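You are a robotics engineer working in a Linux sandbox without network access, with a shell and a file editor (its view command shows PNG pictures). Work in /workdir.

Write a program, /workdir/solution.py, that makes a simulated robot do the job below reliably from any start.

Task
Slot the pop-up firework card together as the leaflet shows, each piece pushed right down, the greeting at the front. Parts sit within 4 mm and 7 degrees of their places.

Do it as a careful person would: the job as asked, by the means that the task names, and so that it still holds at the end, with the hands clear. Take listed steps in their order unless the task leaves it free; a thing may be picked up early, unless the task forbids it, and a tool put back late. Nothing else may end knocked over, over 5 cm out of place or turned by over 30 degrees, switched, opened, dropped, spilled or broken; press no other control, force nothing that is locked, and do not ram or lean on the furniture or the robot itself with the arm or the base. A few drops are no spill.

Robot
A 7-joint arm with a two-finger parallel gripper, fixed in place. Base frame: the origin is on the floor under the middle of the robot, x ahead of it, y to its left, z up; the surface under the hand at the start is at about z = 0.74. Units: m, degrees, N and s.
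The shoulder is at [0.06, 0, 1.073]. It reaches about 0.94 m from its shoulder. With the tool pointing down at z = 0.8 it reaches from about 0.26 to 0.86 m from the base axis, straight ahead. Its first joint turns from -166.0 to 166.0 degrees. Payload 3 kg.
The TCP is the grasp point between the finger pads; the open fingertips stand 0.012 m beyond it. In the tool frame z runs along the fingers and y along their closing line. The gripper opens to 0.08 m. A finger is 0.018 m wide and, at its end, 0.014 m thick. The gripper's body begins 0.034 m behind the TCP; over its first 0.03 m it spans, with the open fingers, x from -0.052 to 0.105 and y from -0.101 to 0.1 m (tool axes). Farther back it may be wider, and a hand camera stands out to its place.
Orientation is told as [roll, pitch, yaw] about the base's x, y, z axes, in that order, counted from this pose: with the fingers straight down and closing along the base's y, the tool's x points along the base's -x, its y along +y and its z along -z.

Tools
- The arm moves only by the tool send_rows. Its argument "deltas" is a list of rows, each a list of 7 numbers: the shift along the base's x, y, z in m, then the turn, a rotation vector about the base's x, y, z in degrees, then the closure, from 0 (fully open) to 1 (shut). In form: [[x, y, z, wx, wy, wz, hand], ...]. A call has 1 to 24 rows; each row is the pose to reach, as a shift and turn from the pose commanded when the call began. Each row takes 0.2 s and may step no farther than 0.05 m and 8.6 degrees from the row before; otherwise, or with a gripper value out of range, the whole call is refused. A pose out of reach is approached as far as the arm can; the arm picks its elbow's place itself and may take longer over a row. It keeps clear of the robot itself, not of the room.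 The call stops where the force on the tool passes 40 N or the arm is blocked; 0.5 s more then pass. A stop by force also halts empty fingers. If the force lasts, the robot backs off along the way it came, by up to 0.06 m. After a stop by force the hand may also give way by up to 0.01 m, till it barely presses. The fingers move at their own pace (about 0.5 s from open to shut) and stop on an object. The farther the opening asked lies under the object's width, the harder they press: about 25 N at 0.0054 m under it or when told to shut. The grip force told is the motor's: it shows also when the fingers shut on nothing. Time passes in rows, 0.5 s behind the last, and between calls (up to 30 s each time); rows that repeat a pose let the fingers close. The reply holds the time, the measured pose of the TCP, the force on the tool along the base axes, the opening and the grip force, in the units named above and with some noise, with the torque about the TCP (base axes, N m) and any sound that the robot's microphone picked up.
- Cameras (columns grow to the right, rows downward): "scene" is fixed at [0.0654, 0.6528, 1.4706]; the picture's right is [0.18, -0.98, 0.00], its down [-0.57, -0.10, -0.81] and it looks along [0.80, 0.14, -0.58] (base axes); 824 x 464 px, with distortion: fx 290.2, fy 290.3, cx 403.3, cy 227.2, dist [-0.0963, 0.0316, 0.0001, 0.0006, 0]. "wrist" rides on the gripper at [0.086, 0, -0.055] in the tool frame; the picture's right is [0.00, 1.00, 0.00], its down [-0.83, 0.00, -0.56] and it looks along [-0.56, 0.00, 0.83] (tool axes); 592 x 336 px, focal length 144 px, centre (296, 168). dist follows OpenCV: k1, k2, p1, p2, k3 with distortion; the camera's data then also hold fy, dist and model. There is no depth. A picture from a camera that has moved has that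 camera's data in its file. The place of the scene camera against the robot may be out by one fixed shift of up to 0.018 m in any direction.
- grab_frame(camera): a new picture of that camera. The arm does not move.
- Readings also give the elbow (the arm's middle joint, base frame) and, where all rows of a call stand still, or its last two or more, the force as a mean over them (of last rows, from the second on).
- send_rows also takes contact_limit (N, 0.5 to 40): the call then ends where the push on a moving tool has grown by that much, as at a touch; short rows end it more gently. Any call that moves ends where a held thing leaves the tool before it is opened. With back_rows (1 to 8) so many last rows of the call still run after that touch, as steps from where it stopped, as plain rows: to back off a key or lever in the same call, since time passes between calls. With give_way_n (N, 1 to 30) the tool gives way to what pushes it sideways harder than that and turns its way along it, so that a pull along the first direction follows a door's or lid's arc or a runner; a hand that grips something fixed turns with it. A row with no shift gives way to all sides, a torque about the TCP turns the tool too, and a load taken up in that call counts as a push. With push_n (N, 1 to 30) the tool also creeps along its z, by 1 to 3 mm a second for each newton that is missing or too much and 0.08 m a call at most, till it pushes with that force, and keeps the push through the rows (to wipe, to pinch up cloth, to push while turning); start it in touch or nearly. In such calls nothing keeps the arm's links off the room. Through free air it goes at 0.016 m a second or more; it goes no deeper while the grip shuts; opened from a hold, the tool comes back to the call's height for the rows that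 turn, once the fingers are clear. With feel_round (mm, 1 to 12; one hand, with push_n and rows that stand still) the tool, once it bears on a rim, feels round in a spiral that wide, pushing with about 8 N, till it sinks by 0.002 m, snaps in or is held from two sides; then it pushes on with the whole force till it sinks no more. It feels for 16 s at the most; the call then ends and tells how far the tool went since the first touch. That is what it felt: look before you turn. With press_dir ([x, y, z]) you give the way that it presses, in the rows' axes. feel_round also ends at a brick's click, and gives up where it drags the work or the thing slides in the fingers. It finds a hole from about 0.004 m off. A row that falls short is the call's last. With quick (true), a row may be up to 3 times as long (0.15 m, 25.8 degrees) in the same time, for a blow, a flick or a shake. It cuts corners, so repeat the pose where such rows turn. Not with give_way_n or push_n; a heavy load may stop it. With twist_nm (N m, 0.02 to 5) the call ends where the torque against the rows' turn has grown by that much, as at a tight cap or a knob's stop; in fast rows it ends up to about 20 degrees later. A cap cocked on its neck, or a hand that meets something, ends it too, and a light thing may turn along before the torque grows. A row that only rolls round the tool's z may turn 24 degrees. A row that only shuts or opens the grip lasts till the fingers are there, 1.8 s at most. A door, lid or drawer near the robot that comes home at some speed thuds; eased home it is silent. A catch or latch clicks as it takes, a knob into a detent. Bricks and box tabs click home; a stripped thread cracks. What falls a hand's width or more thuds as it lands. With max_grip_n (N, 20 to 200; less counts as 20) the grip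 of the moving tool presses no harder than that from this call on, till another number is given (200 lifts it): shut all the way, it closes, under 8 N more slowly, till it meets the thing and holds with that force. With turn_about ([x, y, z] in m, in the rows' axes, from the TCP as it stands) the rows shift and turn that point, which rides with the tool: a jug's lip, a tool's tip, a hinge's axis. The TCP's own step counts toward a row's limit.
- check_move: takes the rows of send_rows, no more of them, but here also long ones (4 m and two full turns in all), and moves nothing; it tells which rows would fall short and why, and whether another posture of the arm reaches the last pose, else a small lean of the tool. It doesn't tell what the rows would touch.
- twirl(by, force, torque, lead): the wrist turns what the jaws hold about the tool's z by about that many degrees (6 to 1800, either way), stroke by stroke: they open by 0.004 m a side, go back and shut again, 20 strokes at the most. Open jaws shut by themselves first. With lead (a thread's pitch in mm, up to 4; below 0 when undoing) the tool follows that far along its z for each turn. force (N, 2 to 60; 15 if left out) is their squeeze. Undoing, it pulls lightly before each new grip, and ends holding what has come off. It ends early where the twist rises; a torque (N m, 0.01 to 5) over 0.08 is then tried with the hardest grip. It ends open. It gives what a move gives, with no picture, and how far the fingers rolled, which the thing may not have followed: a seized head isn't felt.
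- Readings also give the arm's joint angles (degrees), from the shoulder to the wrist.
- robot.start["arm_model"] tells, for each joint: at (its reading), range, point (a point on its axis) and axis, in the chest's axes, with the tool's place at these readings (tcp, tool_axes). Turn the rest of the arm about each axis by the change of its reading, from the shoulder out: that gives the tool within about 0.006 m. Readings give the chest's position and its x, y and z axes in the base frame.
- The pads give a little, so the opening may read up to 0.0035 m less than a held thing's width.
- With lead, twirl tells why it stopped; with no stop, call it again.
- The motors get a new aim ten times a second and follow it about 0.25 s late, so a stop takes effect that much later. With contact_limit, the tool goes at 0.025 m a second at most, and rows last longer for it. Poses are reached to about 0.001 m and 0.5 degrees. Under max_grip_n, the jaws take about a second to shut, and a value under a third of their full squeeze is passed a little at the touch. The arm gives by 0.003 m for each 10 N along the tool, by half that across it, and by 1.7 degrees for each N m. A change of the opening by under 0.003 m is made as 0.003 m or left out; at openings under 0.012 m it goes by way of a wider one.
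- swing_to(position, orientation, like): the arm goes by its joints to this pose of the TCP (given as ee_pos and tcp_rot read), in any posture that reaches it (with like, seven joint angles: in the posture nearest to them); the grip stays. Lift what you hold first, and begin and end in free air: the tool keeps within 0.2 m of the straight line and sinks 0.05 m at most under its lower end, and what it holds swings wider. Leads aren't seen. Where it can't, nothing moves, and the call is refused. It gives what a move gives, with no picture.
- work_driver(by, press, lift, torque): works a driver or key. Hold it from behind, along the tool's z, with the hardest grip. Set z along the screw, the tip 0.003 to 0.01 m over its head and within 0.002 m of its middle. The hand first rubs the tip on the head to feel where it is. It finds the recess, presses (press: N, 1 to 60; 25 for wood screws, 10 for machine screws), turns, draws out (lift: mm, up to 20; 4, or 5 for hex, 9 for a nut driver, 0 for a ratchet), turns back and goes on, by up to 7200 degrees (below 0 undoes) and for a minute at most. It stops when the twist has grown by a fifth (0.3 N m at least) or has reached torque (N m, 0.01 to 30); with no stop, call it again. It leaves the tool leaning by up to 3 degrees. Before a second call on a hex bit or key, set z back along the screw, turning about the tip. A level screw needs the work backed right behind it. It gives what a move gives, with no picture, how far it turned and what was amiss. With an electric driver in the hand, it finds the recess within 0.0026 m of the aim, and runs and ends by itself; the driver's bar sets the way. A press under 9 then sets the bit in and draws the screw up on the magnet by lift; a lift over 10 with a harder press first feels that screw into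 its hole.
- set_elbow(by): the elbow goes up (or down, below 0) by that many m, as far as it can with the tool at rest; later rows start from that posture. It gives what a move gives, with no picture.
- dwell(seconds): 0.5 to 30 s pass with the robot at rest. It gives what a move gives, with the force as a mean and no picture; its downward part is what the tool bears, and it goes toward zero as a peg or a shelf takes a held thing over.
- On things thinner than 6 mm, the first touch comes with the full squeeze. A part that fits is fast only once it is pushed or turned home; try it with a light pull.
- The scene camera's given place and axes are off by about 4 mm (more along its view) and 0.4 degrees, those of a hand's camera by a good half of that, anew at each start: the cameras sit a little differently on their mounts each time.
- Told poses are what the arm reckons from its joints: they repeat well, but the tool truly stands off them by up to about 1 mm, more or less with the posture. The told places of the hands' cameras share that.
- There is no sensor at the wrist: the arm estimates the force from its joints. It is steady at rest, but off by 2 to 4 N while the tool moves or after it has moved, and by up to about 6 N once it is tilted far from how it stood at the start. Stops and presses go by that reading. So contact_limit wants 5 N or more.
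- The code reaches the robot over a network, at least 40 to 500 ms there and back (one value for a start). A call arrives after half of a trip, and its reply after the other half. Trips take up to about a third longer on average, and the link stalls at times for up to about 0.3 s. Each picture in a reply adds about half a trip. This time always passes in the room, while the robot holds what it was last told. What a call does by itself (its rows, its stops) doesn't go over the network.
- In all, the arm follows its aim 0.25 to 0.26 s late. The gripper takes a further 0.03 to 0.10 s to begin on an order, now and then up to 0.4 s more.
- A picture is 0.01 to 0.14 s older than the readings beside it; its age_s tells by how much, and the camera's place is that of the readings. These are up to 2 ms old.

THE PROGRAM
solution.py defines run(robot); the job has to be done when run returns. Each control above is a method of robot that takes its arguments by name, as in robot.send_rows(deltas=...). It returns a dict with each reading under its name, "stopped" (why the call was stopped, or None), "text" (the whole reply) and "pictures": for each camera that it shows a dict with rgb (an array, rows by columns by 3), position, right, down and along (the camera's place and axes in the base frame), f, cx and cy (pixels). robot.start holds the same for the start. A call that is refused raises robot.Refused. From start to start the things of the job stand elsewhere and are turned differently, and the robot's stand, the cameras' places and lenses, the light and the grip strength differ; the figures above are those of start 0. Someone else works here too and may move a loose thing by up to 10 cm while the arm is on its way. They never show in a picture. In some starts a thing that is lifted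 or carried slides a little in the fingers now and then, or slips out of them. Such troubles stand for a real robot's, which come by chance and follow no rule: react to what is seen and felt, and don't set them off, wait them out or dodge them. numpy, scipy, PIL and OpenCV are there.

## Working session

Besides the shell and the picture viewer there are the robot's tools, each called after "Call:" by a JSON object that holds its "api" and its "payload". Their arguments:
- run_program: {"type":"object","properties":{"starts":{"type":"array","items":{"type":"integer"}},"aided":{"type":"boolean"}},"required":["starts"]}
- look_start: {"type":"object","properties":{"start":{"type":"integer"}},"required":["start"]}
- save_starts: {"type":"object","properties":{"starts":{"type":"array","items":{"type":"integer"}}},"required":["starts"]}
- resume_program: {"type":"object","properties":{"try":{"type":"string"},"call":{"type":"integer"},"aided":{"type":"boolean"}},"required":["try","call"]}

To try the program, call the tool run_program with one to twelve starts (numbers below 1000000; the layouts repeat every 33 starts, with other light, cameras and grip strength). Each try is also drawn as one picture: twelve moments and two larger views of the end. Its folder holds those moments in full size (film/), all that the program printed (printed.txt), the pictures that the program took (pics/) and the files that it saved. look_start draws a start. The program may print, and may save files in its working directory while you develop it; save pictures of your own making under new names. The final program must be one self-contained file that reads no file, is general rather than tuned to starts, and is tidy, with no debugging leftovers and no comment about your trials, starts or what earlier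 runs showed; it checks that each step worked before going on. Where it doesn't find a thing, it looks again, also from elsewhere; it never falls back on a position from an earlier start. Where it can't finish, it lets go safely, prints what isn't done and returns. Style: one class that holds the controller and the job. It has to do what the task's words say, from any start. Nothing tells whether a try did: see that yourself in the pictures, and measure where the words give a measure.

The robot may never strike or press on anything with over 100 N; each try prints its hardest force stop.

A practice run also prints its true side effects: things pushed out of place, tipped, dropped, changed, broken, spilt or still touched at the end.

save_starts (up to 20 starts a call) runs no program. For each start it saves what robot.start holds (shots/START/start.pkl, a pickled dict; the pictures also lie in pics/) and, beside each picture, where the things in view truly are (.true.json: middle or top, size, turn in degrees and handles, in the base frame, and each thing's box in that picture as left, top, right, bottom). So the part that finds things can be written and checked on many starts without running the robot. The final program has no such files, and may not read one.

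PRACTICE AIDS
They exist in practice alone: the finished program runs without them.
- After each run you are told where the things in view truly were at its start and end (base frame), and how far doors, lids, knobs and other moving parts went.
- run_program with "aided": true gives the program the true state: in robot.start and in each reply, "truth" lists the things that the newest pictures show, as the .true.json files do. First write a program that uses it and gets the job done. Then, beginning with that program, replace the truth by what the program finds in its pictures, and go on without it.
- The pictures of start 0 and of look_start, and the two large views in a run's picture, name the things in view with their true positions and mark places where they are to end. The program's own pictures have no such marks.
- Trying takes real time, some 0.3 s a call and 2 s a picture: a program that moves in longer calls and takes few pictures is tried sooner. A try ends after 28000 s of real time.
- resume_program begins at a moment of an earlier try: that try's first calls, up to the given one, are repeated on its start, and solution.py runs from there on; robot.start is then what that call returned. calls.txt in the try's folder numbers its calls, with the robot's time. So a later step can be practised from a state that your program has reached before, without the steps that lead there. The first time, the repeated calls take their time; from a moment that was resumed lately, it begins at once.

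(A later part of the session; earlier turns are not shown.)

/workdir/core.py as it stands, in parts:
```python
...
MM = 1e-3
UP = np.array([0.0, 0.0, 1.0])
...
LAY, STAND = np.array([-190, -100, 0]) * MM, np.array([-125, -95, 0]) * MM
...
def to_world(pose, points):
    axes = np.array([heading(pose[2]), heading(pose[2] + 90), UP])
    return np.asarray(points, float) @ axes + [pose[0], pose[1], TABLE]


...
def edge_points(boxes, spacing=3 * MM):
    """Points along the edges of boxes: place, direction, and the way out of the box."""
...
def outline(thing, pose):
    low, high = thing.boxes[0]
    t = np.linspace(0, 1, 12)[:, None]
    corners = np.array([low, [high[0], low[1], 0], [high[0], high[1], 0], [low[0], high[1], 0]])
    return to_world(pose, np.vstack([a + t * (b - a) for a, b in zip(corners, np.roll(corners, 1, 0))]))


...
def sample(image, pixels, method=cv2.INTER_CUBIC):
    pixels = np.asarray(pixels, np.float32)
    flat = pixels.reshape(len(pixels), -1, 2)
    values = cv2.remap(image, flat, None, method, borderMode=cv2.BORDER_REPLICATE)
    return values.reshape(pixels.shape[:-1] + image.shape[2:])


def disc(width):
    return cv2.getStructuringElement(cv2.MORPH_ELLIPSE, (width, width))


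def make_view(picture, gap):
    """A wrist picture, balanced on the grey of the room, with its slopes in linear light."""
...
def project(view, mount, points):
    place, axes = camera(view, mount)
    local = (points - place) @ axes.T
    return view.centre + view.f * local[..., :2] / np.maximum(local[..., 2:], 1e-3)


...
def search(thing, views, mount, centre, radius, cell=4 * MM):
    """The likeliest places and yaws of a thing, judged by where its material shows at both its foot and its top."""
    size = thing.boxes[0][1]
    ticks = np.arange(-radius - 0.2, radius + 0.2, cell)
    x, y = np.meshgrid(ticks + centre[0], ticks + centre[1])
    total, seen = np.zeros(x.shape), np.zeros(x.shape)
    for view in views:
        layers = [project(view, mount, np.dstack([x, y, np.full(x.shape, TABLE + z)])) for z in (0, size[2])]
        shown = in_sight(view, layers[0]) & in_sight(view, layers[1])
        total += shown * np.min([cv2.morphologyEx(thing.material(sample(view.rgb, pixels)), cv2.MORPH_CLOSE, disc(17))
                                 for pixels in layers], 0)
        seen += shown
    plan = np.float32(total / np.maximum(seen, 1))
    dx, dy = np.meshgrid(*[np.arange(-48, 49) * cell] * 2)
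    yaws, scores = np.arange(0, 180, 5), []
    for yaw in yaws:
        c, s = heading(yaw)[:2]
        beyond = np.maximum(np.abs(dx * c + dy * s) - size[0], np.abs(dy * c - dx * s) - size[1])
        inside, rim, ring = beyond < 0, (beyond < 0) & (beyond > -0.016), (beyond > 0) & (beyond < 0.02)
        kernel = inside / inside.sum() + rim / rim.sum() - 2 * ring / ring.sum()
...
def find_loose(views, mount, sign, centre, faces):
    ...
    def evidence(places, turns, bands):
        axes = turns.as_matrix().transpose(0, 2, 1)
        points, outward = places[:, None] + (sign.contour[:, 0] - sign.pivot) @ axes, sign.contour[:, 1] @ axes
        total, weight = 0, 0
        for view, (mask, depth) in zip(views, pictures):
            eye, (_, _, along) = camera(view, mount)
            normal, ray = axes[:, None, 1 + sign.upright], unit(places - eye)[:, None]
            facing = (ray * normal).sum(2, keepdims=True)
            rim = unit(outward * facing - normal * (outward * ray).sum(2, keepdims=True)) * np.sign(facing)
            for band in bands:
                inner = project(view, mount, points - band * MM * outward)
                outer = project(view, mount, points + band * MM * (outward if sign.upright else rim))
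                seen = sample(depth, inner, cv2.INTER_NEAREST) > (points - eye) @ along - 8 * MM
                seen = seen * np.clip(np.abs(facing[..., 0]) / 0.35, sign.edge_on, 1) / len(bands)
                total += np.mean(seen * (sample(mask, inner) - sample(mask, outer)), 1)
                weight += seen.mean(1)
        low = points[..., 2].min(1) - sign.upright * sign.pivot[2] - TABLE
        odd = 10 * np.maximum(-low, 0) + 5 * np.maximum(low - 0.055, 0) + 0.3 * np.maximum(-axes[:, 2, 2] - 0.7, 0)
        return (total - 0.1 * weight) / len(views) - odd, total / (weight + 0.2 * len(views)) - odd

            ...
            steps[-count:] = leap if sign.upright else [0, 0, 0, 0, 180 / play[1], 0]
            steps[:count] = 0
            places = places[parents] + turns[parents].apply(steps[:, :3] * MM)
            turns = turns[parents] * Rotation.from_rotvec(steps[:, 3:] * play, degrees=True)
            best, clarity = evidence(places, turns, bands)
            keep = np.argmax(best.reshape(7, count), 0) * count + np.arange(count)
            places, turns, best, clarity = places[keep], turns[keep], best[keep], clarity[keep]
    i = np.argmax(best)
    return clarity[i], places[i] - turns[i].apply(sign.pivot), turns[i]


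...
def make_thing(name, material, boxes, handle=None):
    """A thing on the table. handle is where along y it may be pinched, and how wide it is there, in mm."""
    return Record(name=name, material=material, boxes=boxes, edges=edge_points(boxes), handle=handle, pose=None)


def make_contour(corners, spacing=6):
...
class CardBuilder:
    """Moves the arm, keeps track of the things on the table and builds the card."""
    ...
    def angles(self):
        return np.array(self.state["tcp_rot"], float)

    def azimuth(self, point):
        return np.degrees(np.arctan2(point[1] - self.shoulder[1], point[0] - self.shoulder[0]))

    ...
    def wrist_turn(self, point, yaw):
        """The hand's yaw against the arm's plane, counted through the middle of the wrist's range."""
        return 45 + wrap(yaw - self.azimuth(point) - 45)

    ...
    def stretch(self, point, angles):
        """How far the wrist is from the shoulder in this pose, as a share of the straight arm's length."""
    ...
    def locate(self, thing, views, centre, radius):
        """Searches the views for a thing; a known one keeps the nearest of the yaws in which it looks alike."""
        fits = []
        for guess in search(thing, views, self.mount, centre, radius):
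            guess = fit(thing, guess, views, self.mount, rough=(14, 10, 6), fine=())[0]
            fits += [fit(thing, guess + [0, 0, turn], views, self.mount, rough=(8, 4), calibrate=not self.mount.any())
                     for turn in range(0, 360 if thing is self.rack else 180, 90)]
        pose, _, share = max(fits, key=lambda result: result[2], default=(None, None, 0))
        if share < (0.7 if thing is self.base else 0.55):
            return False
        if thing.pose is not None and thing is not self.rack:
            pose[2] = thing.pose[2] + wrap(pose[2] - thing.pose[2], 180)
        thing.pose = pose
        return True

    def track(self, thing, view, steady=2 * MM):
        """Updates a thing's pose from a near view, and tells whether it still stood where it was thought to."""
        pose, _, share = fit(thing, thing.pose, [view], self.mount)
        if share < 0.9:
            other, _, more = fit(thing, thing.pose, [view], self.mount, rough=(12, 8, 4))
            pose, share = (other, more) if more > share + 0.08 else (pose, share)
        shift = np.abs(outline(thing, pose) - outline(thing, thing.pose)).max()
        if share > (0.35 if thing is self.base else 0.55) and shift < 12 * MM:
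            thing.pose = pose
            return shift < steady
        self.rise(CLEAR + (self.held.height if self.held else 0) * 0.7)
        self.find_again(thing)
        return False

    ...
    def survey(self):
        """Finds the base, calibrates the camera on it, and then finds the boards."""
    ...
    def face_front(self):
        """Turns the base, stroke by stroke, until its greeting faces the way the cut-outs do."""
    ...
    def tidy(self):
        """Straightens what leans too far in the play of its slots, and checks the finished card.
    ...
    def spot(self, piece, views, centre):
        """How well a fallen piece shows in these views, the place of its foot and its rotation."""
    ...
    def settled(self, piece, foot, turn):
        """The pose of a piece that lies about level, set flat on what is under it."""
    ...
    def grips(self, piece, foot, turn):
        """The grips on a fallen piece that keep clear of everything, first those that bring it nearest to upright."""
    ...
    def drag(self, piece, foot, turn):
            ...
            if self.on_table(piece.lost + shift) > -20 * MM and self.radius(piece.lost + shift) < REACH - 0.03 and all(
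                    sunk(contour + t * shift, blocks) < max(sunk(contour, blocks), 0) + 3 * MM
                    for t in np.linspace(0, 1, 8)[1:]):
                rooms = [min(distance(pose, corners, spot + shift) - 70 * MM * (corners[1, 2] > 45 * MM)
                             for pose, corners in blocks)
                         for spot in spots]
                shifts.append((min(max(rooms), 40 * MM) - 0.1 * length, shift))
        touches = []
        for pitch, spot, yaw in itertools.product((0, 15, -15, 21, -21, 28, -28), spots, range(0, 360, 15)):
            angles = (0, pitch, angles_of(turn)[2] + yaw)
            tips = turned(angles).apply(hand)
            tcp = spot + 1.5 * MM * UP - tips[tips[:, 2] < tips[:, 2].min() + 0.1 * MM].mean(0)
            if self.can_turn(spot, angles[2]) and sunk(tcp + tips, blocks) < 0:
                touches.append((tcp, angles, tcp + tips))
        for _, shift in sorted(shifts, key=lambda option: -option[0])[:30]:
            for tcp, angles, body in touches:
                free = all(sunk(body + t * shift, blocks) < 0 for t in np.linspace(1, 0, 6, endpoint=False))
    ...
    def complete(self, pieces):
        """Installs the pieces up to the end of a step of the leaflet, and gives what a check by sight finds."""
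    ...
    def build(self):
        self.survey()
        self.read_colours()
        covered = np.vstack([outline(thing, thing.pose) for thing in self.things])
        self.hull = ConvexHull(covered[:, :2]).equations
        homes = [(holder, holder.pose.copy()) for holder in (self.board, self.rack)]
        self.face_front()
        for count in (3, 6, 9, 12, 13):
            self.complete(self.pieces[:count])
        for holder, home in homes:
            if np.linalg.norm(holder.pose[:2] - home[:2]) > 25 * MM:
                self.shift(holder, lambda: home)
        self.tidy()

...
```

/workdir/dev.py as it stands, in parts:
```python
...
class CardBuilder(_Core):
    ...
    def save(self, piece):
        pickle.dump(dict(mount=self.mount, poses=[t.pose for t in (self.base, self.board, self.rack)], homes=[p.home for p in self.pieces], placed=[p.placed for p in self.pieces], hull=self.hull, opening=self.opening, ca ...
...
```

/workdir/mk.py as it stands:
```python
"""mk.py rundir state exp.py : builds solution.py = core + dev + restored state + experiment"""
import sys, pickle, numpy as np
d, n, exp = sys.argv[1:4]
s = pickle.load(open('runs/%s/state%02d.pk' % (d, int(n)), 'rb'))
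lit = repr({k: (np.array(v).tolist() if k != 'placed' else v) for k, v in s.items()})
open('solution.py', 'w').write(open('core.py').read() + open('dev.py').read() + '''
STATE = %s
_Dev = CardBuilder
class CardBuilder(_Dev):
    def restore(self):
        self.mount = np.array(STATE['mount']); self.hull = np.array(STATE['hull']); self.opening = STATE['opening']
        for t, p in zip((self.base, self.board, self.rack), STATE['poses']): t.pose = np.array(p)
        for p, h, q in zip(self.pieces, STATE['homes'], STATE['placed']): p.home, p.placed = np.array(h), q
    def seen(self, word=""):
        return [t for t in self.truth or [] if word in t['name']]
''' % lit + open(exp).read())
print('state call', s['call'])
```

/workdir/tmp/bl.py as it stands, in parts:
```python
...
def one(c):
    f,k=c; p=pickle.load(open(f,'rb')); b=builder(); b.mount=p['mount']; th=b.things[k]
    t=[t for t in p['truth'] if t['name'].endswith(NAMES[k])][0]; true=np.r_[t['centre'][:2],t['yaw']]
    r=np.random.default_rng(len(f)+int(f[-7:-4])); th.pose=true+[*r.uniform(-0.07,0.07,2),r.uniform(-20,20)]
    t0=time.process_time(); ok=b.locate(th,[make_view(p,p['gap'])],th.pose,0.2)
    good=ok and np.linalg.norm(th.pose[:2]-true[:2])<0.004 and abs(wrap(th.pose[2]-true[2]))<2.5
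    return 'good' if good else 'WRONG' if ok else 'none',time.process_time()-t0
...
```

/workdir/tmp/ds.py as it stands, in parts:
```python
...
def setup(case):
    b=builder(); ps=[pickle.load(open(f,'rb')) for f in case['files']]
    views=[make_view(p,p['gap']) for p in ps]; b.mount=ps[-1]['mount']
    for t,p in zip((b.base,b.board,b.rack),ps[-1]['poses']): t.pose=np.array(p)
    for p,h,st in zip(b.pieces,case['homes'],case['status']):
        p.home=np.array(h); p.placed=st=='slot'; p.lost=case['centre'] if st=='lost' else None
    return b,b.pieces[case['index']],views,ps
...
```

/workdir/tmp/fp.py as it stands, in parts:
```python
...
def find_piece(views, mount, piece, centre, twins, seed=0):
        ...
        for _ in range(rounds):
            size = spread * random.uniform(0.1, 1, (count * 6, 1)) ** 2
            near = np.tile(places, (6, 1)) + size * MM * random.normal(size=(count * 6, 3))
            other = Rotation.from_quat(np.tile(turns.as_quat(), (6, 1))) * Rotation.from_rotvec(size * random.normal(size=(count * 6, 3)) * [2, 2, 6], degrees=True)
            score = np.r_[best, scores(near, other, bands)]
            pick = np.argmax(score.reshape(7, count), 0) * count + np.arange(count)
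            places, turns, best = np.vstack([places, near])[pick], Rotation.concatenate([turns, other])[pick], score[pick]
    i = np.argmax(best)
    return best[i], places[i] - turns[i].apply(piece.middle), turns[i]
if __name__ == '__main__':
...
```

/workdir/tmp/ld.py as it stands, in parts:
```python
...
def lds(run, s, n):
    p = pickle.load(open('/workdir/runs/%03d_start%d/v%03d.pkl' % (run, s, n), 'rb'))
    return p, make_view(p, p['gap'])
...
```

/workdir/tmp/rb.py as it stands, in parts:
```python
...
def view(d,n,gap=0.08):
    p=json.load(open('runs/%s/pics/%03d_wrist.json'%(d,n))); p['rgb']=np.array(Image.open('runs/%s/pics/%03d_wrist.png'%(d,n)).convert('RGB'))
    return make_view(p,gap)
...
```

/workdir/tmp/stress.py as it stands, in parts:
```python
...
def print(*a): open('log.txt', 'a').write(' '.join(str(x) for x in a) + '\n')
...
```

```bash
cd /workdir && python3 - <<'E'
s=open('core.py').read()
def rep(a,b):
    global s
    assert s.count(a)==1,a; s=s.replace(a,b)
rep('''        total += shown * np.min([cv2.morphologyEx(thing.material(sample(view.rgb, pixels)), cv2.MORPH_CLOSE, disc(17))
                                 for pixels in layers], 0)
''','''        masks = [thing.material(sample(view.rgb, pixels)) for pixels in layers]
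        total += shown * np.min([cv2.morphologyEx(mask, cv2.MORPH_CLOSE, gaps) for mask in masks], 0)
''')
rep('''    size = thing.boxes[0][1]
    ticks''','''    size, gaps = thing.boxes[0][1], disc(17 if thing.filled else 1)
    ticks''')
rep('''    return Record(name=name, material=material, boxes=boxes, edges=edge_points(boxes), handle=handle, pose=None)
''','''    return Record(name=name, material=material, boxes=boxes, edges=edge_points(boxes), handle=handle,
                  pose=None, filled=False)
''')
rep("if share < (0.7 if thing is self.base else 0.55):","if share < (0.7 if thing is self.base and not thing.filled else 0.55):")
rep('''        self.face_front()
''','''        self.face_front()
        self.base.filled = True
''')
rep('''    """The likeliest places and yaws of a thing, judged by where its material shows at both its foot and its top."""
''','''    """The likeliest places and yaws of a thing, judged by where its material shows at both its foot and its top.

    In a filled thing the gaps are closed that its contents leave in that material.
    """
''')
open('core.py','w').write(s)
E
cd tmp; sed -i 's/th=b.things\[k\]$/th=b.things[k]; b.base.filled=True/' bl.py; python3 bl.py
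cat > bs.py <<'E'
import sys,os,glob,pickle,importlib.util,collections,numpy as np,cv2
from multiprocessing import Pool
cv2.setNumThreads(1)
sp=importlib.util.spec_from_file_location('m',sys.argv[1]); m=importlib.util.module_from_spec(sp); sp.loader.exec_module(m)
def one(d):
    ps=[pickle.load(open(f,'rb')) for f in sorted(glob.glob(d+'/v*.pkl'))[:16]]
    class R: start=pickle.load(open('/workdir/shots/%d/start.pkl'%(int(d.split('start')[1])%33),'rb'))
    b=m.CardBuilder(R); n=[0]
    def la(*a): p=ps[n[0]]; n[0]+=1; return m.make_view(p,p['gap'])
    b.look_at=la
    try: b.survey()
    except Exception as e: return 'fail'
    ok=all(np.linalg.norm(t.pose[:2]-q[:2])<0.008 for t,q in zip(b.things,ps[n[0]]['poses']) if q is not None)
    was=min(i for i,p in enumerate(ps) if p['poses'][2] is not None)
    return (ok,n[0],was)
ds={d.split('_')[-1]:d for d in sorted(glob.glob('/workdir/runs/0[4-7]*')) if os.path.exists(d+'/state00.pk') and os.path.exists(d+'/v015.pkl') and pickle.load(open(d+'/v000.pkl','rb'))['tag']=='survey'}
ds=list(ds.values()); res=Pool(2).map(one,ds,1); print(collections.Counter(res),[(d[-11:],r) for d,r in zip(ds,res) if r!=(True,10,10)])
E
time python3 bs.py ../core.py
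```

```text
[((0, 'good'), 191), ((0, 'none'), 9), ((1, 'good'), 6), ((2, 'good'), 31), ((2, 'none'), 9)] 0.23002964984146343
Counter({(True, 10, 10): 53}) []
real	2m9.583s
user	4m12.095s
sys	0m3.373s
```

```bash
cd /workdir && cp core.py tmp/core_v30.py && python3 - <<'E'
import glob,re,collections
c=collections.Counter()
for f in glob.glob('/workdir/runs/072*/log.txt'):
    rec=False;n=0
    for l in open(f):
        if ' clock ' in l: rec=False;n=0;cur=l[:14]
        if l.startswith('! seek'): rec=True
        if '   insert' in l and not rec:
            n+=1
            if n==1:
                c[l.split()[1]]+=1
                if 'False' in l: print(f[-12:-8],cur,l[:50])
print(c)
E
cd tmp; python3 ds.py; python3 ev.py "c['truth']['tilt']>120 and 3<=c['index']<12" | cut -c1-160; cat > t7.py <<'E'
from ld import *
from PIL import Image
W=Image.new('RGB',(1260,630))
for k,(s,n0) in enumerate(((72,46),(74,33),(77,44))):
    for i in range(6):
        p,v=lds(72,s,n0+i); c=to_world(p['poses'][0],np.array([(23,-18,-19)[k],-21,45])*MM)
        u,w=project(v,p['mount'],c).astype(int)
        W.paste(Image.fromarray(p['rgb']).crop((u-35,w-35,u+35,w+35)).resize((210,210),Image.LANCZOS).point(lambda x:min(255,int(255*(x/255)**0.6))),(210*i,210*k))
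W.save('a.png')
E
python3 t7.py
```

```text
rt72 medium teal cu    insert False off [ 0.2 -0.2 11.7] [-0.5 -0.1  0
rt73 left strut clo    insert False off [-0.3  0.   3. ] [ 0.1  0.  -0
rt74 right strut cl    insert False off [0.1 0.3 3.7] [ 0.  -0.2 -0.1]
Counter({'True': 42, 'False': 3})
351 Counter({('cut', np.False_): 220, ('strut', np.False_): 75, ('backd', np.False_): 44, ('backd', np.True_): 7, ('cut', np.True_): 3, ('strut', np.True_): 2})
072_start72 v046 short yellow          [ 24 -21  34] tilt 170 far  23 | score 0.33 err   6.5 tilt  16 roll 16
072_start72 v113 medium yellow         [ 8  6 44] tilt 152 far  46 | score 0.43 err   7.3 tilt  33 roll 33
072_start73 v035 short pink            [-17 -23  34] tilt 168 far  23 | score 0.37 err  11.1 tilt  23 [-18 -23  45  23]
072_start74 v033 short pink            [-16 -21  34] tilt 169 far  26 | score 0.40 err   9.7 tilt  19 roll 19Traceback (most recent call last):
  File "/workdir/tmp/ev.py", line 22, in <module>
    g=np.array(good); print('good',len(g),'of',sum(c['far']<=0.13 for c in cases),'near; score pct',np.percentile(g[:,0],[0,10,50]).round(2),'err',g[:,1:].mean(0).round(2),'time %.1f'%np.mean([r[3] for r in res]))
                                                                                                                  ~^^^^^
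IndexError: too many indices for array: array is 1-dimensional, but 2 were indexed
```

View /workdir/tmp/a.png

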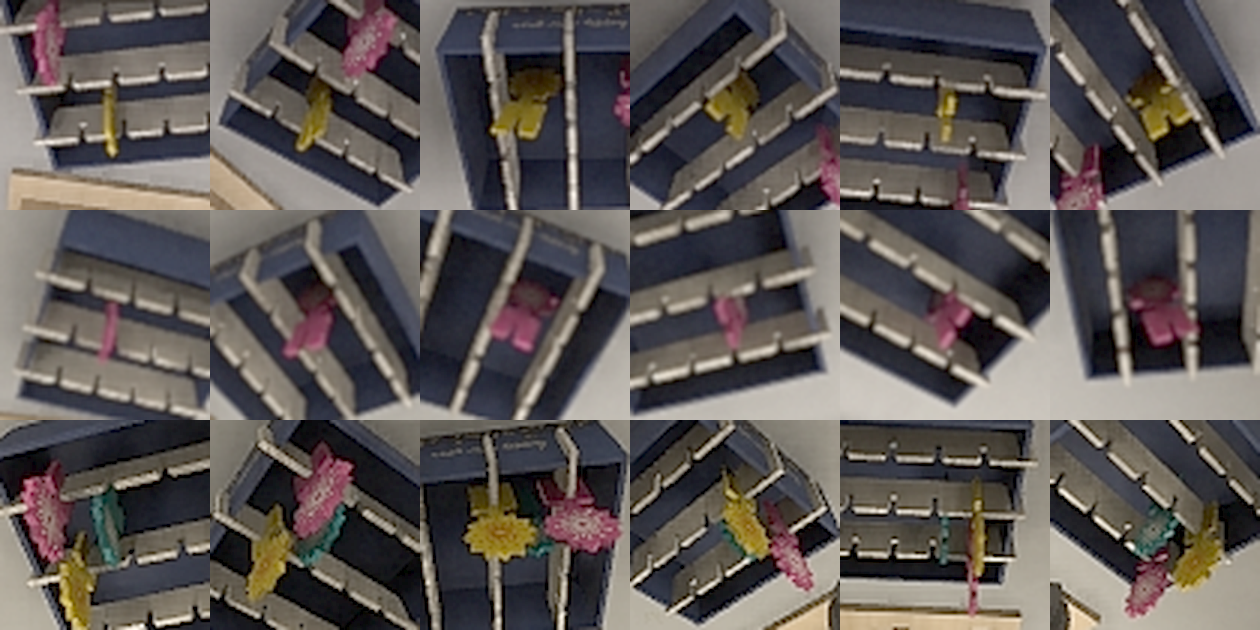

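```bash
cd /workdir/tmp && cat > t8.py <<'E'
from ld import *
for s,tag in ((73,'insert left strut'),(74,'insert right strut'),(74,'insert left strut')):
    tr=[t for t in pickle.load(open('../runs/072_start%d/trace.pk'%s,'rb')) if t[0]==tag]
    print(s,' '.join('%.1f/%.0f'%((t[2][2]-0.791)*1e3,t[4][2]) for t in tr[6:22]))
E
python3 t8.py; sed -n '/right strut clock/,/short pink cut-out clock/p' ../runs/072_start74/log.txt | grep 'slide\|insert' | cut -c1-70
cp ../core.py /tmp/c.py; sed -i 's/ + 0.3 \* np.maximum(-axes\[:, 2, 2\] - 0.7, 0)//' ../core.py; python3 ev.py "c['truth']['tilt']>120 and 3<=c['index']<12" 2>/dev/null| cut -c1-160; python3 ev.py "abs(c['rel'][:2]).max()<0.075 and 3<=c['index']<12" | cut -c1-130; cp /tmp/c.py ../core.py;  python3 ev.py "abs(c['rel'][:2]).max()<0.075 and 3<=c['index']<12" | tail -1
```

```text
73 22.2/-2 3.8/1 3.6/2 3.6/2 3.5/4 3.5/4 3.6/-1 34.0/-3 47.3/-3 39.1/-0 35.9/-2 33.7/-1 29.9/-1 26.9/-0 24.3/0 21.3/0
74 18.3/3 0.6/2 0.3/1 0.3/0 0.0/3 -0.1/3 0.8/1 30.7/0 43.8/-1 39.5/1 35.5/1 32.8/1 30.0/2 26.6/2 23.7/2 21.0/1
74 20.8/2 2.8/0 1.6/1 1.7/1 0.6/1 0.8/1 -0.3/1 -0.8/3 -0.8/4 -0.8/6 -0.8/6 -0.6/2 -0.6/2 24.3/-0
   slide [-0.64  2.46  0.36]
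   insert False off [0.1 0.3 3.7] [ 0.  -0.2 -0.1] [-0.2, 0.2, 1.0]
   slide [-0.19  0.3   0.05]
   insert True off [-0.3  0.4  1.1] [ 0.  -0.   0.3] [0.2, -0.6, -0.1]
072_start72 v046 short yellow          [ 24 -21  34] tilt 170 far  23 | score 0.33 err   6.8 tilt  16 roll 16
072_start72 v113 medium yellow         [ 8  6 44] tilt 152 far  46 | score 0.43 err   7.2 tilt  33 roll 33
072_start73 v035 short pink            [-17 -23  34] tilt 168 far  23 | score 0.37 err   9.6 tilt  23 roll 23
072_start74 v033 short pink            [-16 -21  34] tilt 169 far  26 | score 0.40 err   9.6 tilt  20 roll 19
056_start35 v035 short pink            [-40 -57  51] tilt  90 far  18 | score 0.39 err   5.8 tilt  99 roll 0
060_start52 v074 tall teal             [-41  -2  89] tilt  33 far  24 | score 0.48 err   2.5 tilt 146 roll 4
072_start72 v046 short yellow          [ 24 -21  34] tilt 170 far  23 | score 0.33 err   6.8 tilt  16 roll 16
072_start72 v113 medium yellow         [ 8  6 44] tilt 152 far  46 | score 0.43 err   7.2 tilt  33 roll 33
072_start73 v035 short pink            [-17 -23  34] tilt 168 far  23 | score 0.37 err   9.6 tilt  23 roll 23
072_start74 v033 short pink            [-16 -21  34] tilt 169 far  26 | score 0.40 err   9.6 tilt  20 roll 19
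072_start76 v072 tall teal             [-36  11  82] tilt  40 far  11 | score 0.44 err   2.9 tilt 139 roll 11
072_start77 v044 short teal            [-19 -20  35] tilt   3 far  62 | score 0.35 err   5.0 tilt   2 roll 1
072_start77 v050 short teal            [-19 -32  34] tilt  13 far  21 | score 0.25 err   3.2 tilt  13 roll 0
good 19 of 27 near; score pct [0.25 0.36 0.43] err [1.97 1.34] time 3.3
good 21 of 27 near; score pct [0.26 0.36 0.44] err [2.   1.26] time 3.9
```

```bash
cd /workdir && sed -n '55,302p' runs/072_start73/log.txt | grep -v 'track\|untwist\|loose\|slide\|HEADS\|FINAL\|CARD\|changed by' | sed 's/insert False off.*/X/; s/stopped in row.*at 40 N (the//; s/ cut-out//; s/! seek//; s/  */ /g' | cut -c1-90 | tr '\n' '|' | cut -c1-3600; echo; echo; sed -n '/DROP short pink/,/DROP short teal/p' runs/072_start74/log.txt | grep -v 'track\|untwist\|loose\|slide\|HEADS\|FINAL\|CARD\|changed by' | sed 's/insert False off.*/X/; s/ cut-out//; s/! seek//; s/  */ /g' | cut -c1-90 | tr '\n' '|'
```

```text
! DROP short pink call 259 v 35 [-40. -21. 141.]|Trouble: dropped.| v40 c274 0.37 [-19. -24. 43.] yaw -10 roll 22 tilt 23 err [-1. 1. 9.] 168|! grip w3 rp 0,23 ready ok| X| X| X| X| X| X| X|Trouble: the short pink does not go into its slots and has to be gripped anew.| v56 c403 0.54 [-393. -136. 20.] yaw -10 roll -80 tilt 99 err [-1. 0. 1.] 98|! grip w3 rp 0,20 ok| v62 c454 0.56 [-477. -130. 17.] yaw -67 roll -82 tilt 82 err [ 0. -1. 1.] 83|! grip w3 rp 0,-10 stands ok| v68 c502 0.65 [-412. -100. 1.] yaw 2 roll 0 tilt 89 err [ 1. -0. 0.] 90| STOP [0.245 0.677 0.755] [0.1, -2.1, -0.8]|! drag True [ 1. 20. 0.]| v74 c550 0.67 [-412. -100. 1.] yaw 2 roll 0 tilt 89 err [1. 0. 0.] 90| STOP [0.236 0.67 0.755] [-0.3, -1.1, -2.8]|! drag True [ 1. 20. 0.]| v80 c595 0.66 [-412.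 -100. 1.] yaw 2 roll 0 tilt 90 err [1. 0. 0.] 90| STOP [0.244 0.677 0.755] [-0.1, -1.7, -3.2]|! drag True [ 1. 20. 0.]| v86 c641 0.66 [-412. -100. 1.] yaw 2 roll 0 tilt 90 err [1. 0. 0.] 90| STOP [0.238 0.672 0.755] [-0.9, -0.7, -1.7]|! drag True [ 1. 20. 0.]| v92 c685 0.66 [-412. -100. 1.] yaw 2 roll 0 tilt 90 err [1. 0. 0.] 90|! drag True [ 1. 20. 0.]| v98 c730 0.66 [-412. -100. 1.] yaw 2 roll 0 tilt 89 err [1. 0. 0.] 90|! drag True [ 1. 20. 0.]| v104 c775 0.66 [-412. -100. 1.] yaw 2 roll 0 tilt 89 err [0. 0. 0.] 90|! drag True [ 1. 20. 0.]| v110 c821 0.67 [-412. -100. 1.] yaw 2 roll 0 tilt 89 err [1. 0. 0.] 90|! drag True [ 1. 20. 0.]| v116 c866 0.67 [-412. -100. 1.] yaw 2 roll 0 tilt 90 err [1. 0. 0.] 90|! drag True [ 1. 20. 0.]| v122 c911 0.67 [-412. -100. 1.] yaw 2 roll 0 tilt 90 err [ 1. -0. 0.] 90|! drag True [ 1. 20. 0.]| v128 c956 0.66 [-412. -100. 1.] yaw 2 roll 0 tilt 89 err [1. 0. 0.] 90|! drag True [ 1. 20. 0.]| v134 c1001 0.66 [-412. -100. 1.] yaw 2 roll 0 tilt 90 err [1. 0. 0.] 90| STOP [0.233 0.668 0.755] [0.3, -1.4, -2.8]|! drag True [ 1. 20. 0.]|short yellow clock 1769.6 call 1030| insert True off [ 0.2 -0.3 0.1] [0.1 0.1 0.3] [0.0, 1.1, 0.2]|short teal clock 1816.8 call 1064| insert True off [-0.3 0.4 -0.2] [ 0.1 0.1 -0. ] [0.3, -0.1, -0.5]| v149 c1127 0.66 [-413. -99. 1.] yaw 2 roll 0 tilt 89 err [ 1. -0. 0.] 90|! drag True [ 1. 20. 0.]| v155 c1168 0.66 [-412. -80. 1.] yaw 2 roll 0 tilt 90 err [1. 1. 0.] 90|! drag True [ -1. -20. 0.]| v161 c1209 0.66 [-413. -99. 1.] yaw 2 roll 0 tilt 89 err [ 1. -0. 0.] 90|! drag True [ 1. 20. 0.]| v167 c1251 0.66 [-414. -80. 1.] yaw 2 roll 0 tilt 90 err [0. 0. 0.] 90|! drag True [ 1. 20. 0.]| v173 c1286 0.66 [-414. -61. 1.] yaw 3 roll 0 tilt 89 err [1. 0. 0.] 90|! drag True [ 1. 20. 0.]| v179 c1323 0.66 [-414. -41.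 1.] yaw 2 roll 0 tilt 90 err [ 0. -0. 0.] 90|! drag True [ -1. -20. 0.]| v185 c1360 0.65 [-415. -61. 1.] yaw 3 roll 0 tilt 90 err [-0. 0. 0.] 90|! drag True [ 3. -20. 0.]| v191 c1397 0.66 [-412. -79. 1.] yaw 3 roll 0 tilt 90 err [0. 0. 0.] 90|! drag True [ -1. -20. 0.]| v197 c1441 0.66 [-413. -97. 1.] yaw 3 roll 0 tilt 89 err [ 1. -0. 0.] 90|! drag True [ 3. -20. 0.]| v203 c1481 0.66 [-411. -115. 1.] yaw 2 roll 0 tilt 89 err [0. 0. 0.] 90|! drag True [ -1. -20. 0.]| v209 c1519 0.67 [-411. -132. 1.] yaw 3 roll 0 tilt 89 err [1. 0. 0.] 90|! drag True [ 1. 20. 0.]| v215 c1561 0.66 [-411. -113. 1.] yaw 3 roll 0 tilt 89 err [0. 0. 0.] 90|! drag True [ -1. -20. 0.]| v221 c1601 0.67 [-412. -131. 1.] yaw 3 roll 0 tilt 90 err [1. 1. 0.] 90|! drag True [ 3. -20. 0.]| v227 c1640 0.67 [-410. -148. 1.] yaw 3 roll 0 tilt 89 err [ 1. -0. 0.] 90|! grip w22 rp 0,0 ok| v236 c1706 0.68 [-478. -131. 1.] yaw 1 roll 0 tilt 90 err [-0. -0. 0.] 90|! grip w35 rp 0,-19 stands ok| v242 c1754 0.53 [-412. -135. 33.] yaw -87 roll 0 til


! DROP short pink call 230 v 33 [-42. -21. 142.]|Trouble: dropped.| v38 c246 0.40 [-18. -21. 44.] yaw -4 roll -19 tilt 19 err [-1. 1. 10.] 169|! grip w3 rp -5,19 ready ok| X| X| X| X| X| X| X| X| X|Trouble: the short pink does not go into its slots and has to be gripped anew.| v54 c401 0.54 [-395. -87. 21.] yaw -16 roll -79 tilt 100 err [-0. -0. 2.] 98|! grip w3 rp 0,20 ok| v60 c458 0.56 [-479. -76. 16.] yaw -88 roll 82 tilt 82 err [-0. 0. 0.] 83|! grip w3 rp 0,-9 stands ok| v66 c516 0.66 [-403. -121. 1.] yaw 16 roll 0 tilt 90 err [ 1. -0. 0.] 90|! grip w35 rp 0,-19 stands ok| v72 c571 0.54 [-415. -88. 33.] yaw -72 roll 0 tilt 1 err [1. 0. 1.] 2|! grip w3 rp 0,0 ready ok| insert True off [ 0.1 -0.1 1.3] [ 0.2 0.2 -0. ] [-0.2, 0.2, 1.8]|short yellow clock 952.3 call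 607| insert True off [0. 0.4 0.3] [ 0.3 -0.1 0.4] [-1.4, -0.8, 2.1]|short teal clock 1000.0 call 646|! DROP short teal call 659 v 79 [-140. -51. 114.]|
```

```bash
cd /workdir/tmp && cat > t9.py <<'E'
from ds import *
c=[c for c in pickle.load(open('cases.pk','rb')) if c['name'].startswith('072_start73 v063')][0]
b,piece,views,ps=setup(c); sc,foot,turn=b.spot(piece,views,c['centre']); piece.lost=foot+turn.apply(piece.height/2*UP); foot,turn=b.settled(piece,foot,turn)
gs=sorted(b.grips(piece,foot,turn),key=lambda g:-g.merit); print(len(gs), foot, b.azimuth(foot))
for g in gs[0:120:24]: print(g.merit,g.tcp,g.angles,g.opening,b.stretch(g.tcp,g.angles),b.wrist_turn(g.tcp,g.angles[2]))
tr=pickle.load(open('../runs/072_start73/trace.pk','rb')); i=[k for k,t in enumerate(tr) if t[0]=='drag'][0]
for t in tr[i+2:i+18]: print(t[0][:4],t[2],t[3],t[4],t[7] if t is tr[i+5] else '')
from PIL import Image
Image.fromarray(ps[2]['rgb']).save('a.png')
E
python3 t9.py
```

```text
0 [0.275 0.553 0.741] 68.78262307593997
drag [0.299, 0.6022, 1.0808] [-0.1, 0.0, -120.6] [-0.4, 0.0, -1.4] 
drag [0.2285, 0.6661, 0.9451] [0.0, -28.1, 134.0] [-0.4, -0.9, -3.1] 
drag [0.2297, 0.6665, 0.7954] [-0.1, -28.2, 134.0] [0.3, -1.0, -1.4] 
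drag [0.2292, 0.6661, 0.7697] [0.2, -27.7, 133.8] [0.2, -1.0, -1.0] [47.1, 51.2, 28.3, 101.6, 11.8, 21.3, -80.6]
drag [0.2293, 0.6655, 0.7672] [0.0, -28.1, 133.9] [-0.2, -1.2, -2.3] 
drag [0.2293, 0.6656, 0.7663] [0.0, -28.1, 133.9] [-0.1, -1.0, -2.8] 
drag [0.2294, 0.6656, 0.7664] [0.0, -28.1, 133.9] [0.0, -1.1, -2.8] 
drag [0.2292, 0.6655, 0.7652] [0.0, -28.1, 133.9] [-0.2, -0.5, -2.6] 
drag [0.2293, 0.6656, 0.7644] [0.0, -28.1, 133.9] [-0.3, -1.1, -1.9] 
drag [0.2294, 0.6655, 0.7645] [0.0, -28.1, 133.9] [-0.3, -1.0, -1.8] 
drag [0.2292, 0.6655, 0.7633] [0.0, -28.1, 133.9] [0.7, -0.5, -2.9] 
drag [0.2293, 0.6654, 0.7634] [0.0, -28.1, 133.9] [0.8, -0.4, -2.9] 
drag [0.2292, 0.6658, 0.7623] [0.0, -28.1, 133.9] [0.9, -0.8, -2.6] 
drag [0.2295, 0.6656, 0.7613] [0.0, -28.1, 133.9] [0.3, -0.9, -1.2] 
drag [0.2295, 0.6655, 0.7613] [0.0, -28.1, 133.9] [0.4, -0.9, -1.2] 
drag [0.2293, 0.6656, 0.7605] [0.0, -28.1, 133.9] [0.2, 0.1, -1.4] 
```

View /workdir/tmp/a.png

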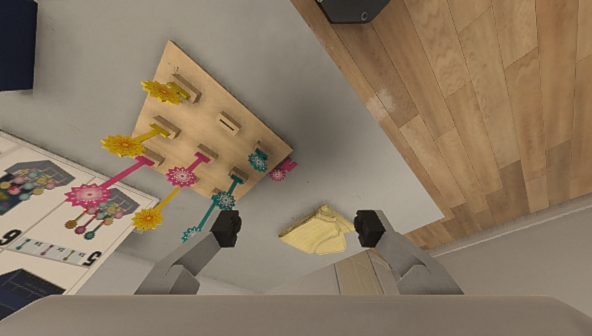

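```bash
cd /workdir && python3 - <<'E'
s=open('core.py').read()
def rep(a,b):
    global s
    assert s.count(a)==1,a; s=s.replace(a,b)
rep("(0, 15, -15, 21, -21, 28, -28)","(0, 15, -15, 21, -20, 28)")
rep("covered = np.vstack([outline(thing, thing.pose) for thing in self.things])","covered = np.vstack([outline(thing, thing.pose) for thing in self.things] + [to_world(self.board.pose, LAY)])")
open('core.py','w').write(s)
# experiment: search restricted to upside-down poses
rep("0.3 * np.maximum(-axes[:, 2, 2] - 0.7, 0)","2 * np.maximum(axes[:, 2, 2] + 0.3, 0)")
rep("    return clarity[i], places[i]","    return best[i], places[i]")
open('/tmp/cu.py','w').write(s)
s=open('core.py').read(); rep("    return clarity[i], places[i]","    return best[i], places[i]"); open('/tmp/cn.py','w').write(s)
E
cp core.py /tmp/c.py; cd tmp; SEL="3<=c['index']<12 and (c['truth']['tilt']>120 or c['name'][4:16] in ('start52 v074','start76 v072'))"
cat > ev2.py <<'E'
from ev import *
cases=[c for c in pickle.load(open('cases.pk','rb')) if eval(sys.argv[1])]
for c,r in zip(cases,Pool(2).map(one,cases,1)): print(c['name'],c['truth']['tilt'],'score %.3f err %.1f tilt %d'%r[:3])
E
for v in cu cn; do cp /tmp/$v.py ../core.py; python3 ev2.py "$SEL"; done; cp /tmp/c.py ../core.py
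```

```text
060_start52 v074 tall teal 33 score 0.419 err 2.9 tilt 146
072_start72 v046 short yellow 170 score 0.299 err 1.5 tilt 170
072_start72 v113 medium yellow 152 score 0.202 err 50.0 tilt 145
072_start73 v035 short pink 168 score 0.313 err 5.1 tilt 165
072_start74 v033 short pink 169 score 0.308 err 4.9 tilt 165
072_start76 v072 tall teal 40 score 0.422 err 3.2 tilt 139
060_start52 v074 tall teal 33 score 0.462 err 1.8 tilt 32
072_start72 v046 short yellow 170 score 0.270 err 6.5 tilt 16
072_start72 v113 medium yellow 152 score 0.363 err 7.3 tilt 33
072_start73 v035 short pink 168 score 0.322 err 11.1 tilt 23
072_start74 v033 short pink 169 score 0.357 err 9.7 tilt 19
072_start76 v072 tall teal 40 score 0.421 err 2.7 tilt 40
```

```bash
cd /workdir && python3 - <<'E'
import glob,re
for f in sorted(glob.glob('runs/*/log.txt')):
    for l in open(f):
        m=re.match(r'  track v(\d+) (.*?) (True|False) \S+ \[(.*?)\]',l)
        if m:
            v=[float(x) for x in m.group(4).split()]
            if abs(v[0])+abs(v[1])>20: print(f[5:16],l[:70].strip())
E
ls runs/*/log.txt | wc -l; awk 'length>120' core.py | wc -l; cp core.py tmp/core_v31.py; diff tmp/core_v28.py core.py | grep -c '^>'
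```

```text
016_start1/ track v015 base False 0.01 [45.24 67.32  1.64] (array([-1.1,  1. ]),
028_start15 track v015 base False 0.01 [-53.88 -14.6   -0.19] (array([-0.2, -0.7
040_start28 track v133 cut-out board False 0.15 [-18.71  14.13   3.86] (array([-
045_start19 track v015 base False 0.01 [-72.72 -53.85  -0.02] (array([-1.5,  1.3
056_start34 track v189 strut board False 0.50 [-63.87 -24.87   0.03] (array([0.
058_start42 track v016 base False 0.01 [23.24 65.    1.3 ] (array([-0.7,  0.7]),
058_start46 track v031 base False 0.02 [-87.26 -18.15  -0.43] (array([0.4, 0.1])
060_start48 track v030 base False 0.00 [68.98  3.95  1.66] (array([0.5, 0.5]), 0
060_start48 track v072 base False 0.47 [-10.27 -10.48   0.02] (array([ 0. , -0.2
063_start57 track v015 base False 0.03 [-59.27 -47.09   1.23] (array([0. , 0.9])
072_start72 track v015 base False 0.08 [67.76 30.75 -0.02] (array([0.2, 0.3]), -
072_start76 track v085 base False 0.29 [-12.63 -10.81   3.3 ] (array([-1. , -0.5
127
0
46
```

```bash
cd /workdir && cat > tmp/e21.py <<'E'
    def take(self, piece):
        r = super().take(piece)
        self.base.pose = self.base.pose + [[0.07, 0.03, 0], [-0.05, -0.06, 5], [-0.03, 0.08, 0], [0.04, -0.06, -8]][[p.name for p in self.pieces].index(piece.name) - 9]
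        return r
    def build(self):
        self.restore(); self.base.filled = True
        self.complete(self.pieces[:12]); self.complete(self.pieces); self.tidy()
E
python3 mk.py 066_start64 9 tmp/e21.py
```

```text
state call 381
```

Call:
{"api": "resume_program", "payload": {"try": "066_start64", "call": 381, "aided": true}}

```text
start 64: the program ran to its end; ended at 751 s after 188 calls; force stops 0; side effects: none; picture: runs/073_start64/film.png
truly, at the start (base frame, m): pop-up card base middle [0.412, 0.422, 0.765], turned -143.0 degrees; slotted card strut middle [0.579, 0.242, 0.763], turned 46.0 degrees; slotted card strut middle [0.622, 0.2, 0.763], turned 46.0 degrees; slotted card strut middle [0.665, 0.159, 0.763], turned 46.0 degrees; short firework cut-out middle [0.221, 0.545, 0.781], turned -43.0 degrees; short firework cut-out middle [0.27, 0.5, 0.781], turned -43.0 degrees; short firework cut-out middle [0.173, 0.59, 0.781], turned -43.0 degrees; medium firework cut-out middle [0.321, 0.555, 0.794], turned -43.0 degrees; medium firework cut-out middle [0.224, 0.645, 0.794], turned -43.0 degrees; medium firework cut-out middle [0.272, 0.6, 0.794], turned -43.0 degrees; tall firework cut-out middle [0.276, 0.701, 0.807], turned -43.0 degrees; tall firework cut-out middle [0.373, 0.611, 0.807], turned -43.0 degrees; tall firework cut-out middle [0.325, 0.656, 0.807], turned -43.0 degrees; night sky backdrop middle [0.708, 0.288, 0.818], turned -44.0 degrees; strut board middle [0.65, 0.229, 0.751], turned -44.0 degrees
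truly, at the end (base frame, m): pop-up card base middle [0.431, 0.407, 0.765], turned -43.0 degrees; slotted card strut middle [0.402, 0.434, 0.776], turned 47.0 degrees; slotted card strut middle [0.431, 0.407, 0.776], turned 47.0 degrees; slotted card strut middle [0.46, 0.38, 0.776], turned 47.0 degrees; short firework cut-out middle [0.376, 0.406, 0.798], turned -43.0 degrees; short firework cut-out middle [0.405, 0.378, 0.798], turned -43.0 degrees; short firework cut-out middle [0.434, 0.351, 0.798], turned -42.0 degrees; medium firework cut-out middle [0.391, 0.423, 0.811], turned -43.0 degrees; medium firework cut-out middle [0.421, 0.396, 0.811], turned -43.0 degrees; medium firework cut-out middle [0.45, 0.368, 0.811], turned -43.0 degrees; tall firework cut-out middle [0.408, 0.441, 0.824], turned -43.0 degrees; tall firework cut-out middle [0.437, 0.414, 0.824], turned -43.0 degrees; tall firework cut-out middle [0.469, 0.39, 0.824], turned -43.0 degrees; night sky backdrop middle [0.458, 0.436, 0.835], turned -43.0 degrees; cut-out board middle [0.272, 0.6, 0.751], turned -43.0 degrees; strut board middle [0.649, 0.228, 0.751], turned -44.0 degrees
FINAL -40,1/0 0,0/0 40,0/0 | +0,+1/0 +1,+1/0 +0,+0/0 -0,-2/5 +0,-1/5 +0,-2/5 +0,-3/5 -0,-3/5 -0,+1/0 bd +0,+1/0 []
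```

```bash
cd /workdir && grep 'locate\|insert\|Trace\|Error\|Not' runs/073_start64/log.txt | cut -c1-110; cp core.py solution.py
```

```text
 locate base True [  0.431   0.406 317.153] (array([ 0.2, -0.5]), 0.2)
   insert True off [0.3 0.2 2. ] [ 0.1 -0.1  0.2] [0.8, -0.9, 0.1]
 locate base True [  0.431   0.407 317.27 ] (array([-0.1, -0.3]), 0.3)
   insert True off [-0.3  0.   0.2] [ 0.1  0.2 -0.4] [0.3, -1.0, 2.5]
   insert False off [-0.3 -0.1 23.7] [-0.1  0.1  0.2] [-0.4, -0.8, 0.8]
 locate base True [  0.431   0.407 317.2  ] (array([-0.3, -0.3]), 0.2)
   insert True off [ 0.  -0.5  1.9] [ 0.1 -0.2  0.1] [-1.0, -1.0, 1.4]
 locate base True [  0.431   0.407 317.295] (array([-0.3, -0.3]), 0.3)
   insert True off [ 0.1 -0.1  1.6] [ 0.2 -0.1 -0.2] [-1.4, 1.1, 1.1]
```

```bash
cd /workdir && grep 'track.*base' runs/073_start64/log.txt | cut -c1-62; python3 - <<'E'
import glob,re,numpy as np
R={}
for f in sorted(glob.glob('runs/0[5-7]*/log.txt')):
    for l in open(f):
        m=re.match(r'  track v(\d+) (.*?) (True|False) (\S+) \[(.*?)\] \(array\(\[(.*?)\]',l)
        if m:
            v=[float(x) for x in m.group(5).split()]; e=[float(x) for x in m.group(6).split(',')]
            if abs(v[0])+abs(v[1])<3: R.setdefault((m.group(2),np.hypot(*e)<3),[]).append(float(m.group(4)))
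for k,r in R.items(): print(k,len(r),np.sort(r)[:12],np.percentile(r,[1,5,50]))
E
```

```text
  track v002 base False 0.17 [-69.4  -30.25  -0.03] (array([ 0
  track v003 base True 0.90 [-0.37  0.22  0.07] (array([-0.2, 
  track v007 base False 0.20 [50.04 59.96 -4.96] (array([-0.1,
  track v008 base True 0.91 [-0.07  0.07 -0.07] (array([-0.2, 
  track v011 base True 0.35 [ 1.66  1.68 -0.14] (array([-28.6,
  track v013 base False 0.33 [ 28.29 -81.74   0.14] (array([-0
  track v014 base True 0.89 [-0.04  0.07  0.01] (array([-0.3, 
  track v018 base True 0.81 [-0.11 -0.12  0.02] (array([-0.4, 
  track v021 base False 0.10 [-39.89  60.11   8.07] (array([-0
  track v022 base True 0.81 [ 0.2   0.18 -0.22] (array([-0.1, 
  track v026 base True 0.69 [-0.24 -0.01  0.25] (array([-0.3, 
  track v029 base True 0.70 [-0.03 -0.2  -0.06] (array([-0.4, 
('base', np.True_) 1383 [0.47 0.47 0.56 0.56 0.56 0.56 0.57 0.57 0.58 0.58 0.58 0.59] [0.6  0.68 0.9 ]
('cut-out board', np.True_) 444 [0.54 0.59 0.59 0.61 0.62 0.62 0.62 0.62 0.63 0.64 0.64 0.64] [0.62 0.66 0.76]
('strut board', np.True_) 286 [0.47 0.51 0.52 0.55 0.56 0.57 0.57 0.57 0.57 0.58 0.58 0.6 ] [0.5455 0.62   0.78  ]
('strut board', np.False_) 6 [0.57 0.72 0.76 0.78 0.83 0.9 ] [0.5775 0.6075 0.77  ]
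('base', np.False_) 2 [0.45 0.47] [0.4502 0.451  0.46  ]
```

```bash
cd /workdir && sed -i 's/if share > (0.35 if thing is self.base else 0.55) and shift/if share > (0.5 if thing is self.base else 0.55) and shift/' core.py && cp core.py solution.py && cp core.py tmp/core_v32.py && python3 -c "import solution" && awk 'length>120' solution.py | wc -l; diff tmp/core_v27.py core.py | grep '^>' | cut -c1-125 | head -70
```

```text
0
> def disc(width):
>     return cv2.getStructuringElement(cv2.MORPH_ELLIPSE, (width, width))
> 
> 
>     crest = cv2.morphologyEx(blue, cv2.MORPH_TOPHAT, disc(width))
>     """The likeliest places and yaws of a thing, judged by where its material shows at both its foot and its top.
> 
>     In a filled thing the gaps are closed that its contents leave in that material.
>     """
>     size, gaps = thing.boxes[0][1], disc(17 if thing.filled else 1)
>         layers = [project(view, mount, np.dstack([x, y, np.full(x.shape, TABLE + z)])) for z in (0, size[2])]
>         shown = in_sight(view, layers[0]) & in_sight(view, layers[1])
>         masks = [thing.material(sample(view.rgb, pixels)) for pixels in layers]
>         total += shown * np.min([cv2.morphologyEx(mask, cv2.MORPH_CLOSE, gaps) for mask in masks], 0)
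>     return Record(name=name, material=material, boxes=boxes, edges=edge_points(boxes), handle=handle,
>                   pose=None, filled=False)
>         """Goes up to a height, and toward the shoulder as far as the arm's length needs."""
>         goal = np.r_[self.tcp[:2], height]
>             while self.stretch(goal, self.angles) > STRETCH and self.radius(goal) > 0.4:
>                 goal -= MM * heading(self.azimuth(goal))
>             self.go(goal, self.angles)
>         if share < (0.7 if thing is self.base and not thing.filled else 0.55):
>         if share > (0.5 if thing is self.base else 0.55) and shift < 12 * MM:
>         """Carries the held piece to a point over the base, a cut-out behind those of its row.
> 
>         It comes in low over the side wall where the arm reaches that far, and else over all that is in the way.
>         """
>         aside = 82 * MM + (22 * MM if piece in self.struts else piece.width / 2)
>         gate = to_world(self.base.pose, [np.sign(here[0]) * aside, lane[1], 66 * MM - self.foot[2]])
>         if abs(here[0]) > aside and self.stretch(gate, angles) < STRETCH:
>             self.carry(gate, angles)
>         if not self.nudge((miss()[2] + 3 * MM) * UP, 12, contact_limit=6):
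>         seated = pressed > 0 and miss()[2] > -2.5 * MM
>         """Tells how far off the tops of the pieces in the card are; one beyond its slot's play counts as fallen."""
>         tops = []
>         for piece in self.cutouts + [self.backdrop]:
>             if piece.placed:
>                 score, off = find_top(views, self.mount, self.base.pose, piece.slot, piece)
>                 if score > 0.27 and np.linalg.norm(off) < 3 * MM + 0.1 * piece.height:
>                     tops.append((piece, off))
>                 else:
>                     piece.placed, piece.lost = False, to_world(self.base.pose, piece.slot)
>         return tops
>             askew = [(piece, off) for piece, off in self.complete(self.pieces) if not self.stands_well(piece, off)]
>         touches = []
>         for pitch, spot, yaw in itertools.product((0, 15, -15, 21, -20, 28), spots, range(0, 360, 15)):
>             angles = (0, pitch, angles_of(turn)[2] + yaw)
>             tips = turned(angles).apply(hand)
>             tcp = spot + 1.5 * MM * UP - tips[tips[:, 2] < tips[:, 2].min() + 0.1 * MM].mean(0)
>             if self.can_turn(spot, angles[2]) and sunk(tcp + tips, blocks) < 0:
>                 touches.append((tcp, angles, tcp + tips))
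>         for _, shift in sorted(shifts, key=lambda option: -option[0])[:30]:
>             for tcp, angles, body in touches:
>                 free = all(sunk(body + t * shift, blocks) < 0 for t in np.linspace(1, 0, 6, endpoint=False))
>                 if free and self.reaches(tcp, angles):
>         """Installs the pieces up to the end of a step of the leaflet, and gives what a check by sight finds."""
>             tops = self.inspect() if len(pieces) > len(self.struts) else []
>                 return tops
>         covered = np.vstack([outline(thing, thing.pose) for thing in self.things] + [to_world(self.board.pose, LAY)])
>         self.base.filled = True
```

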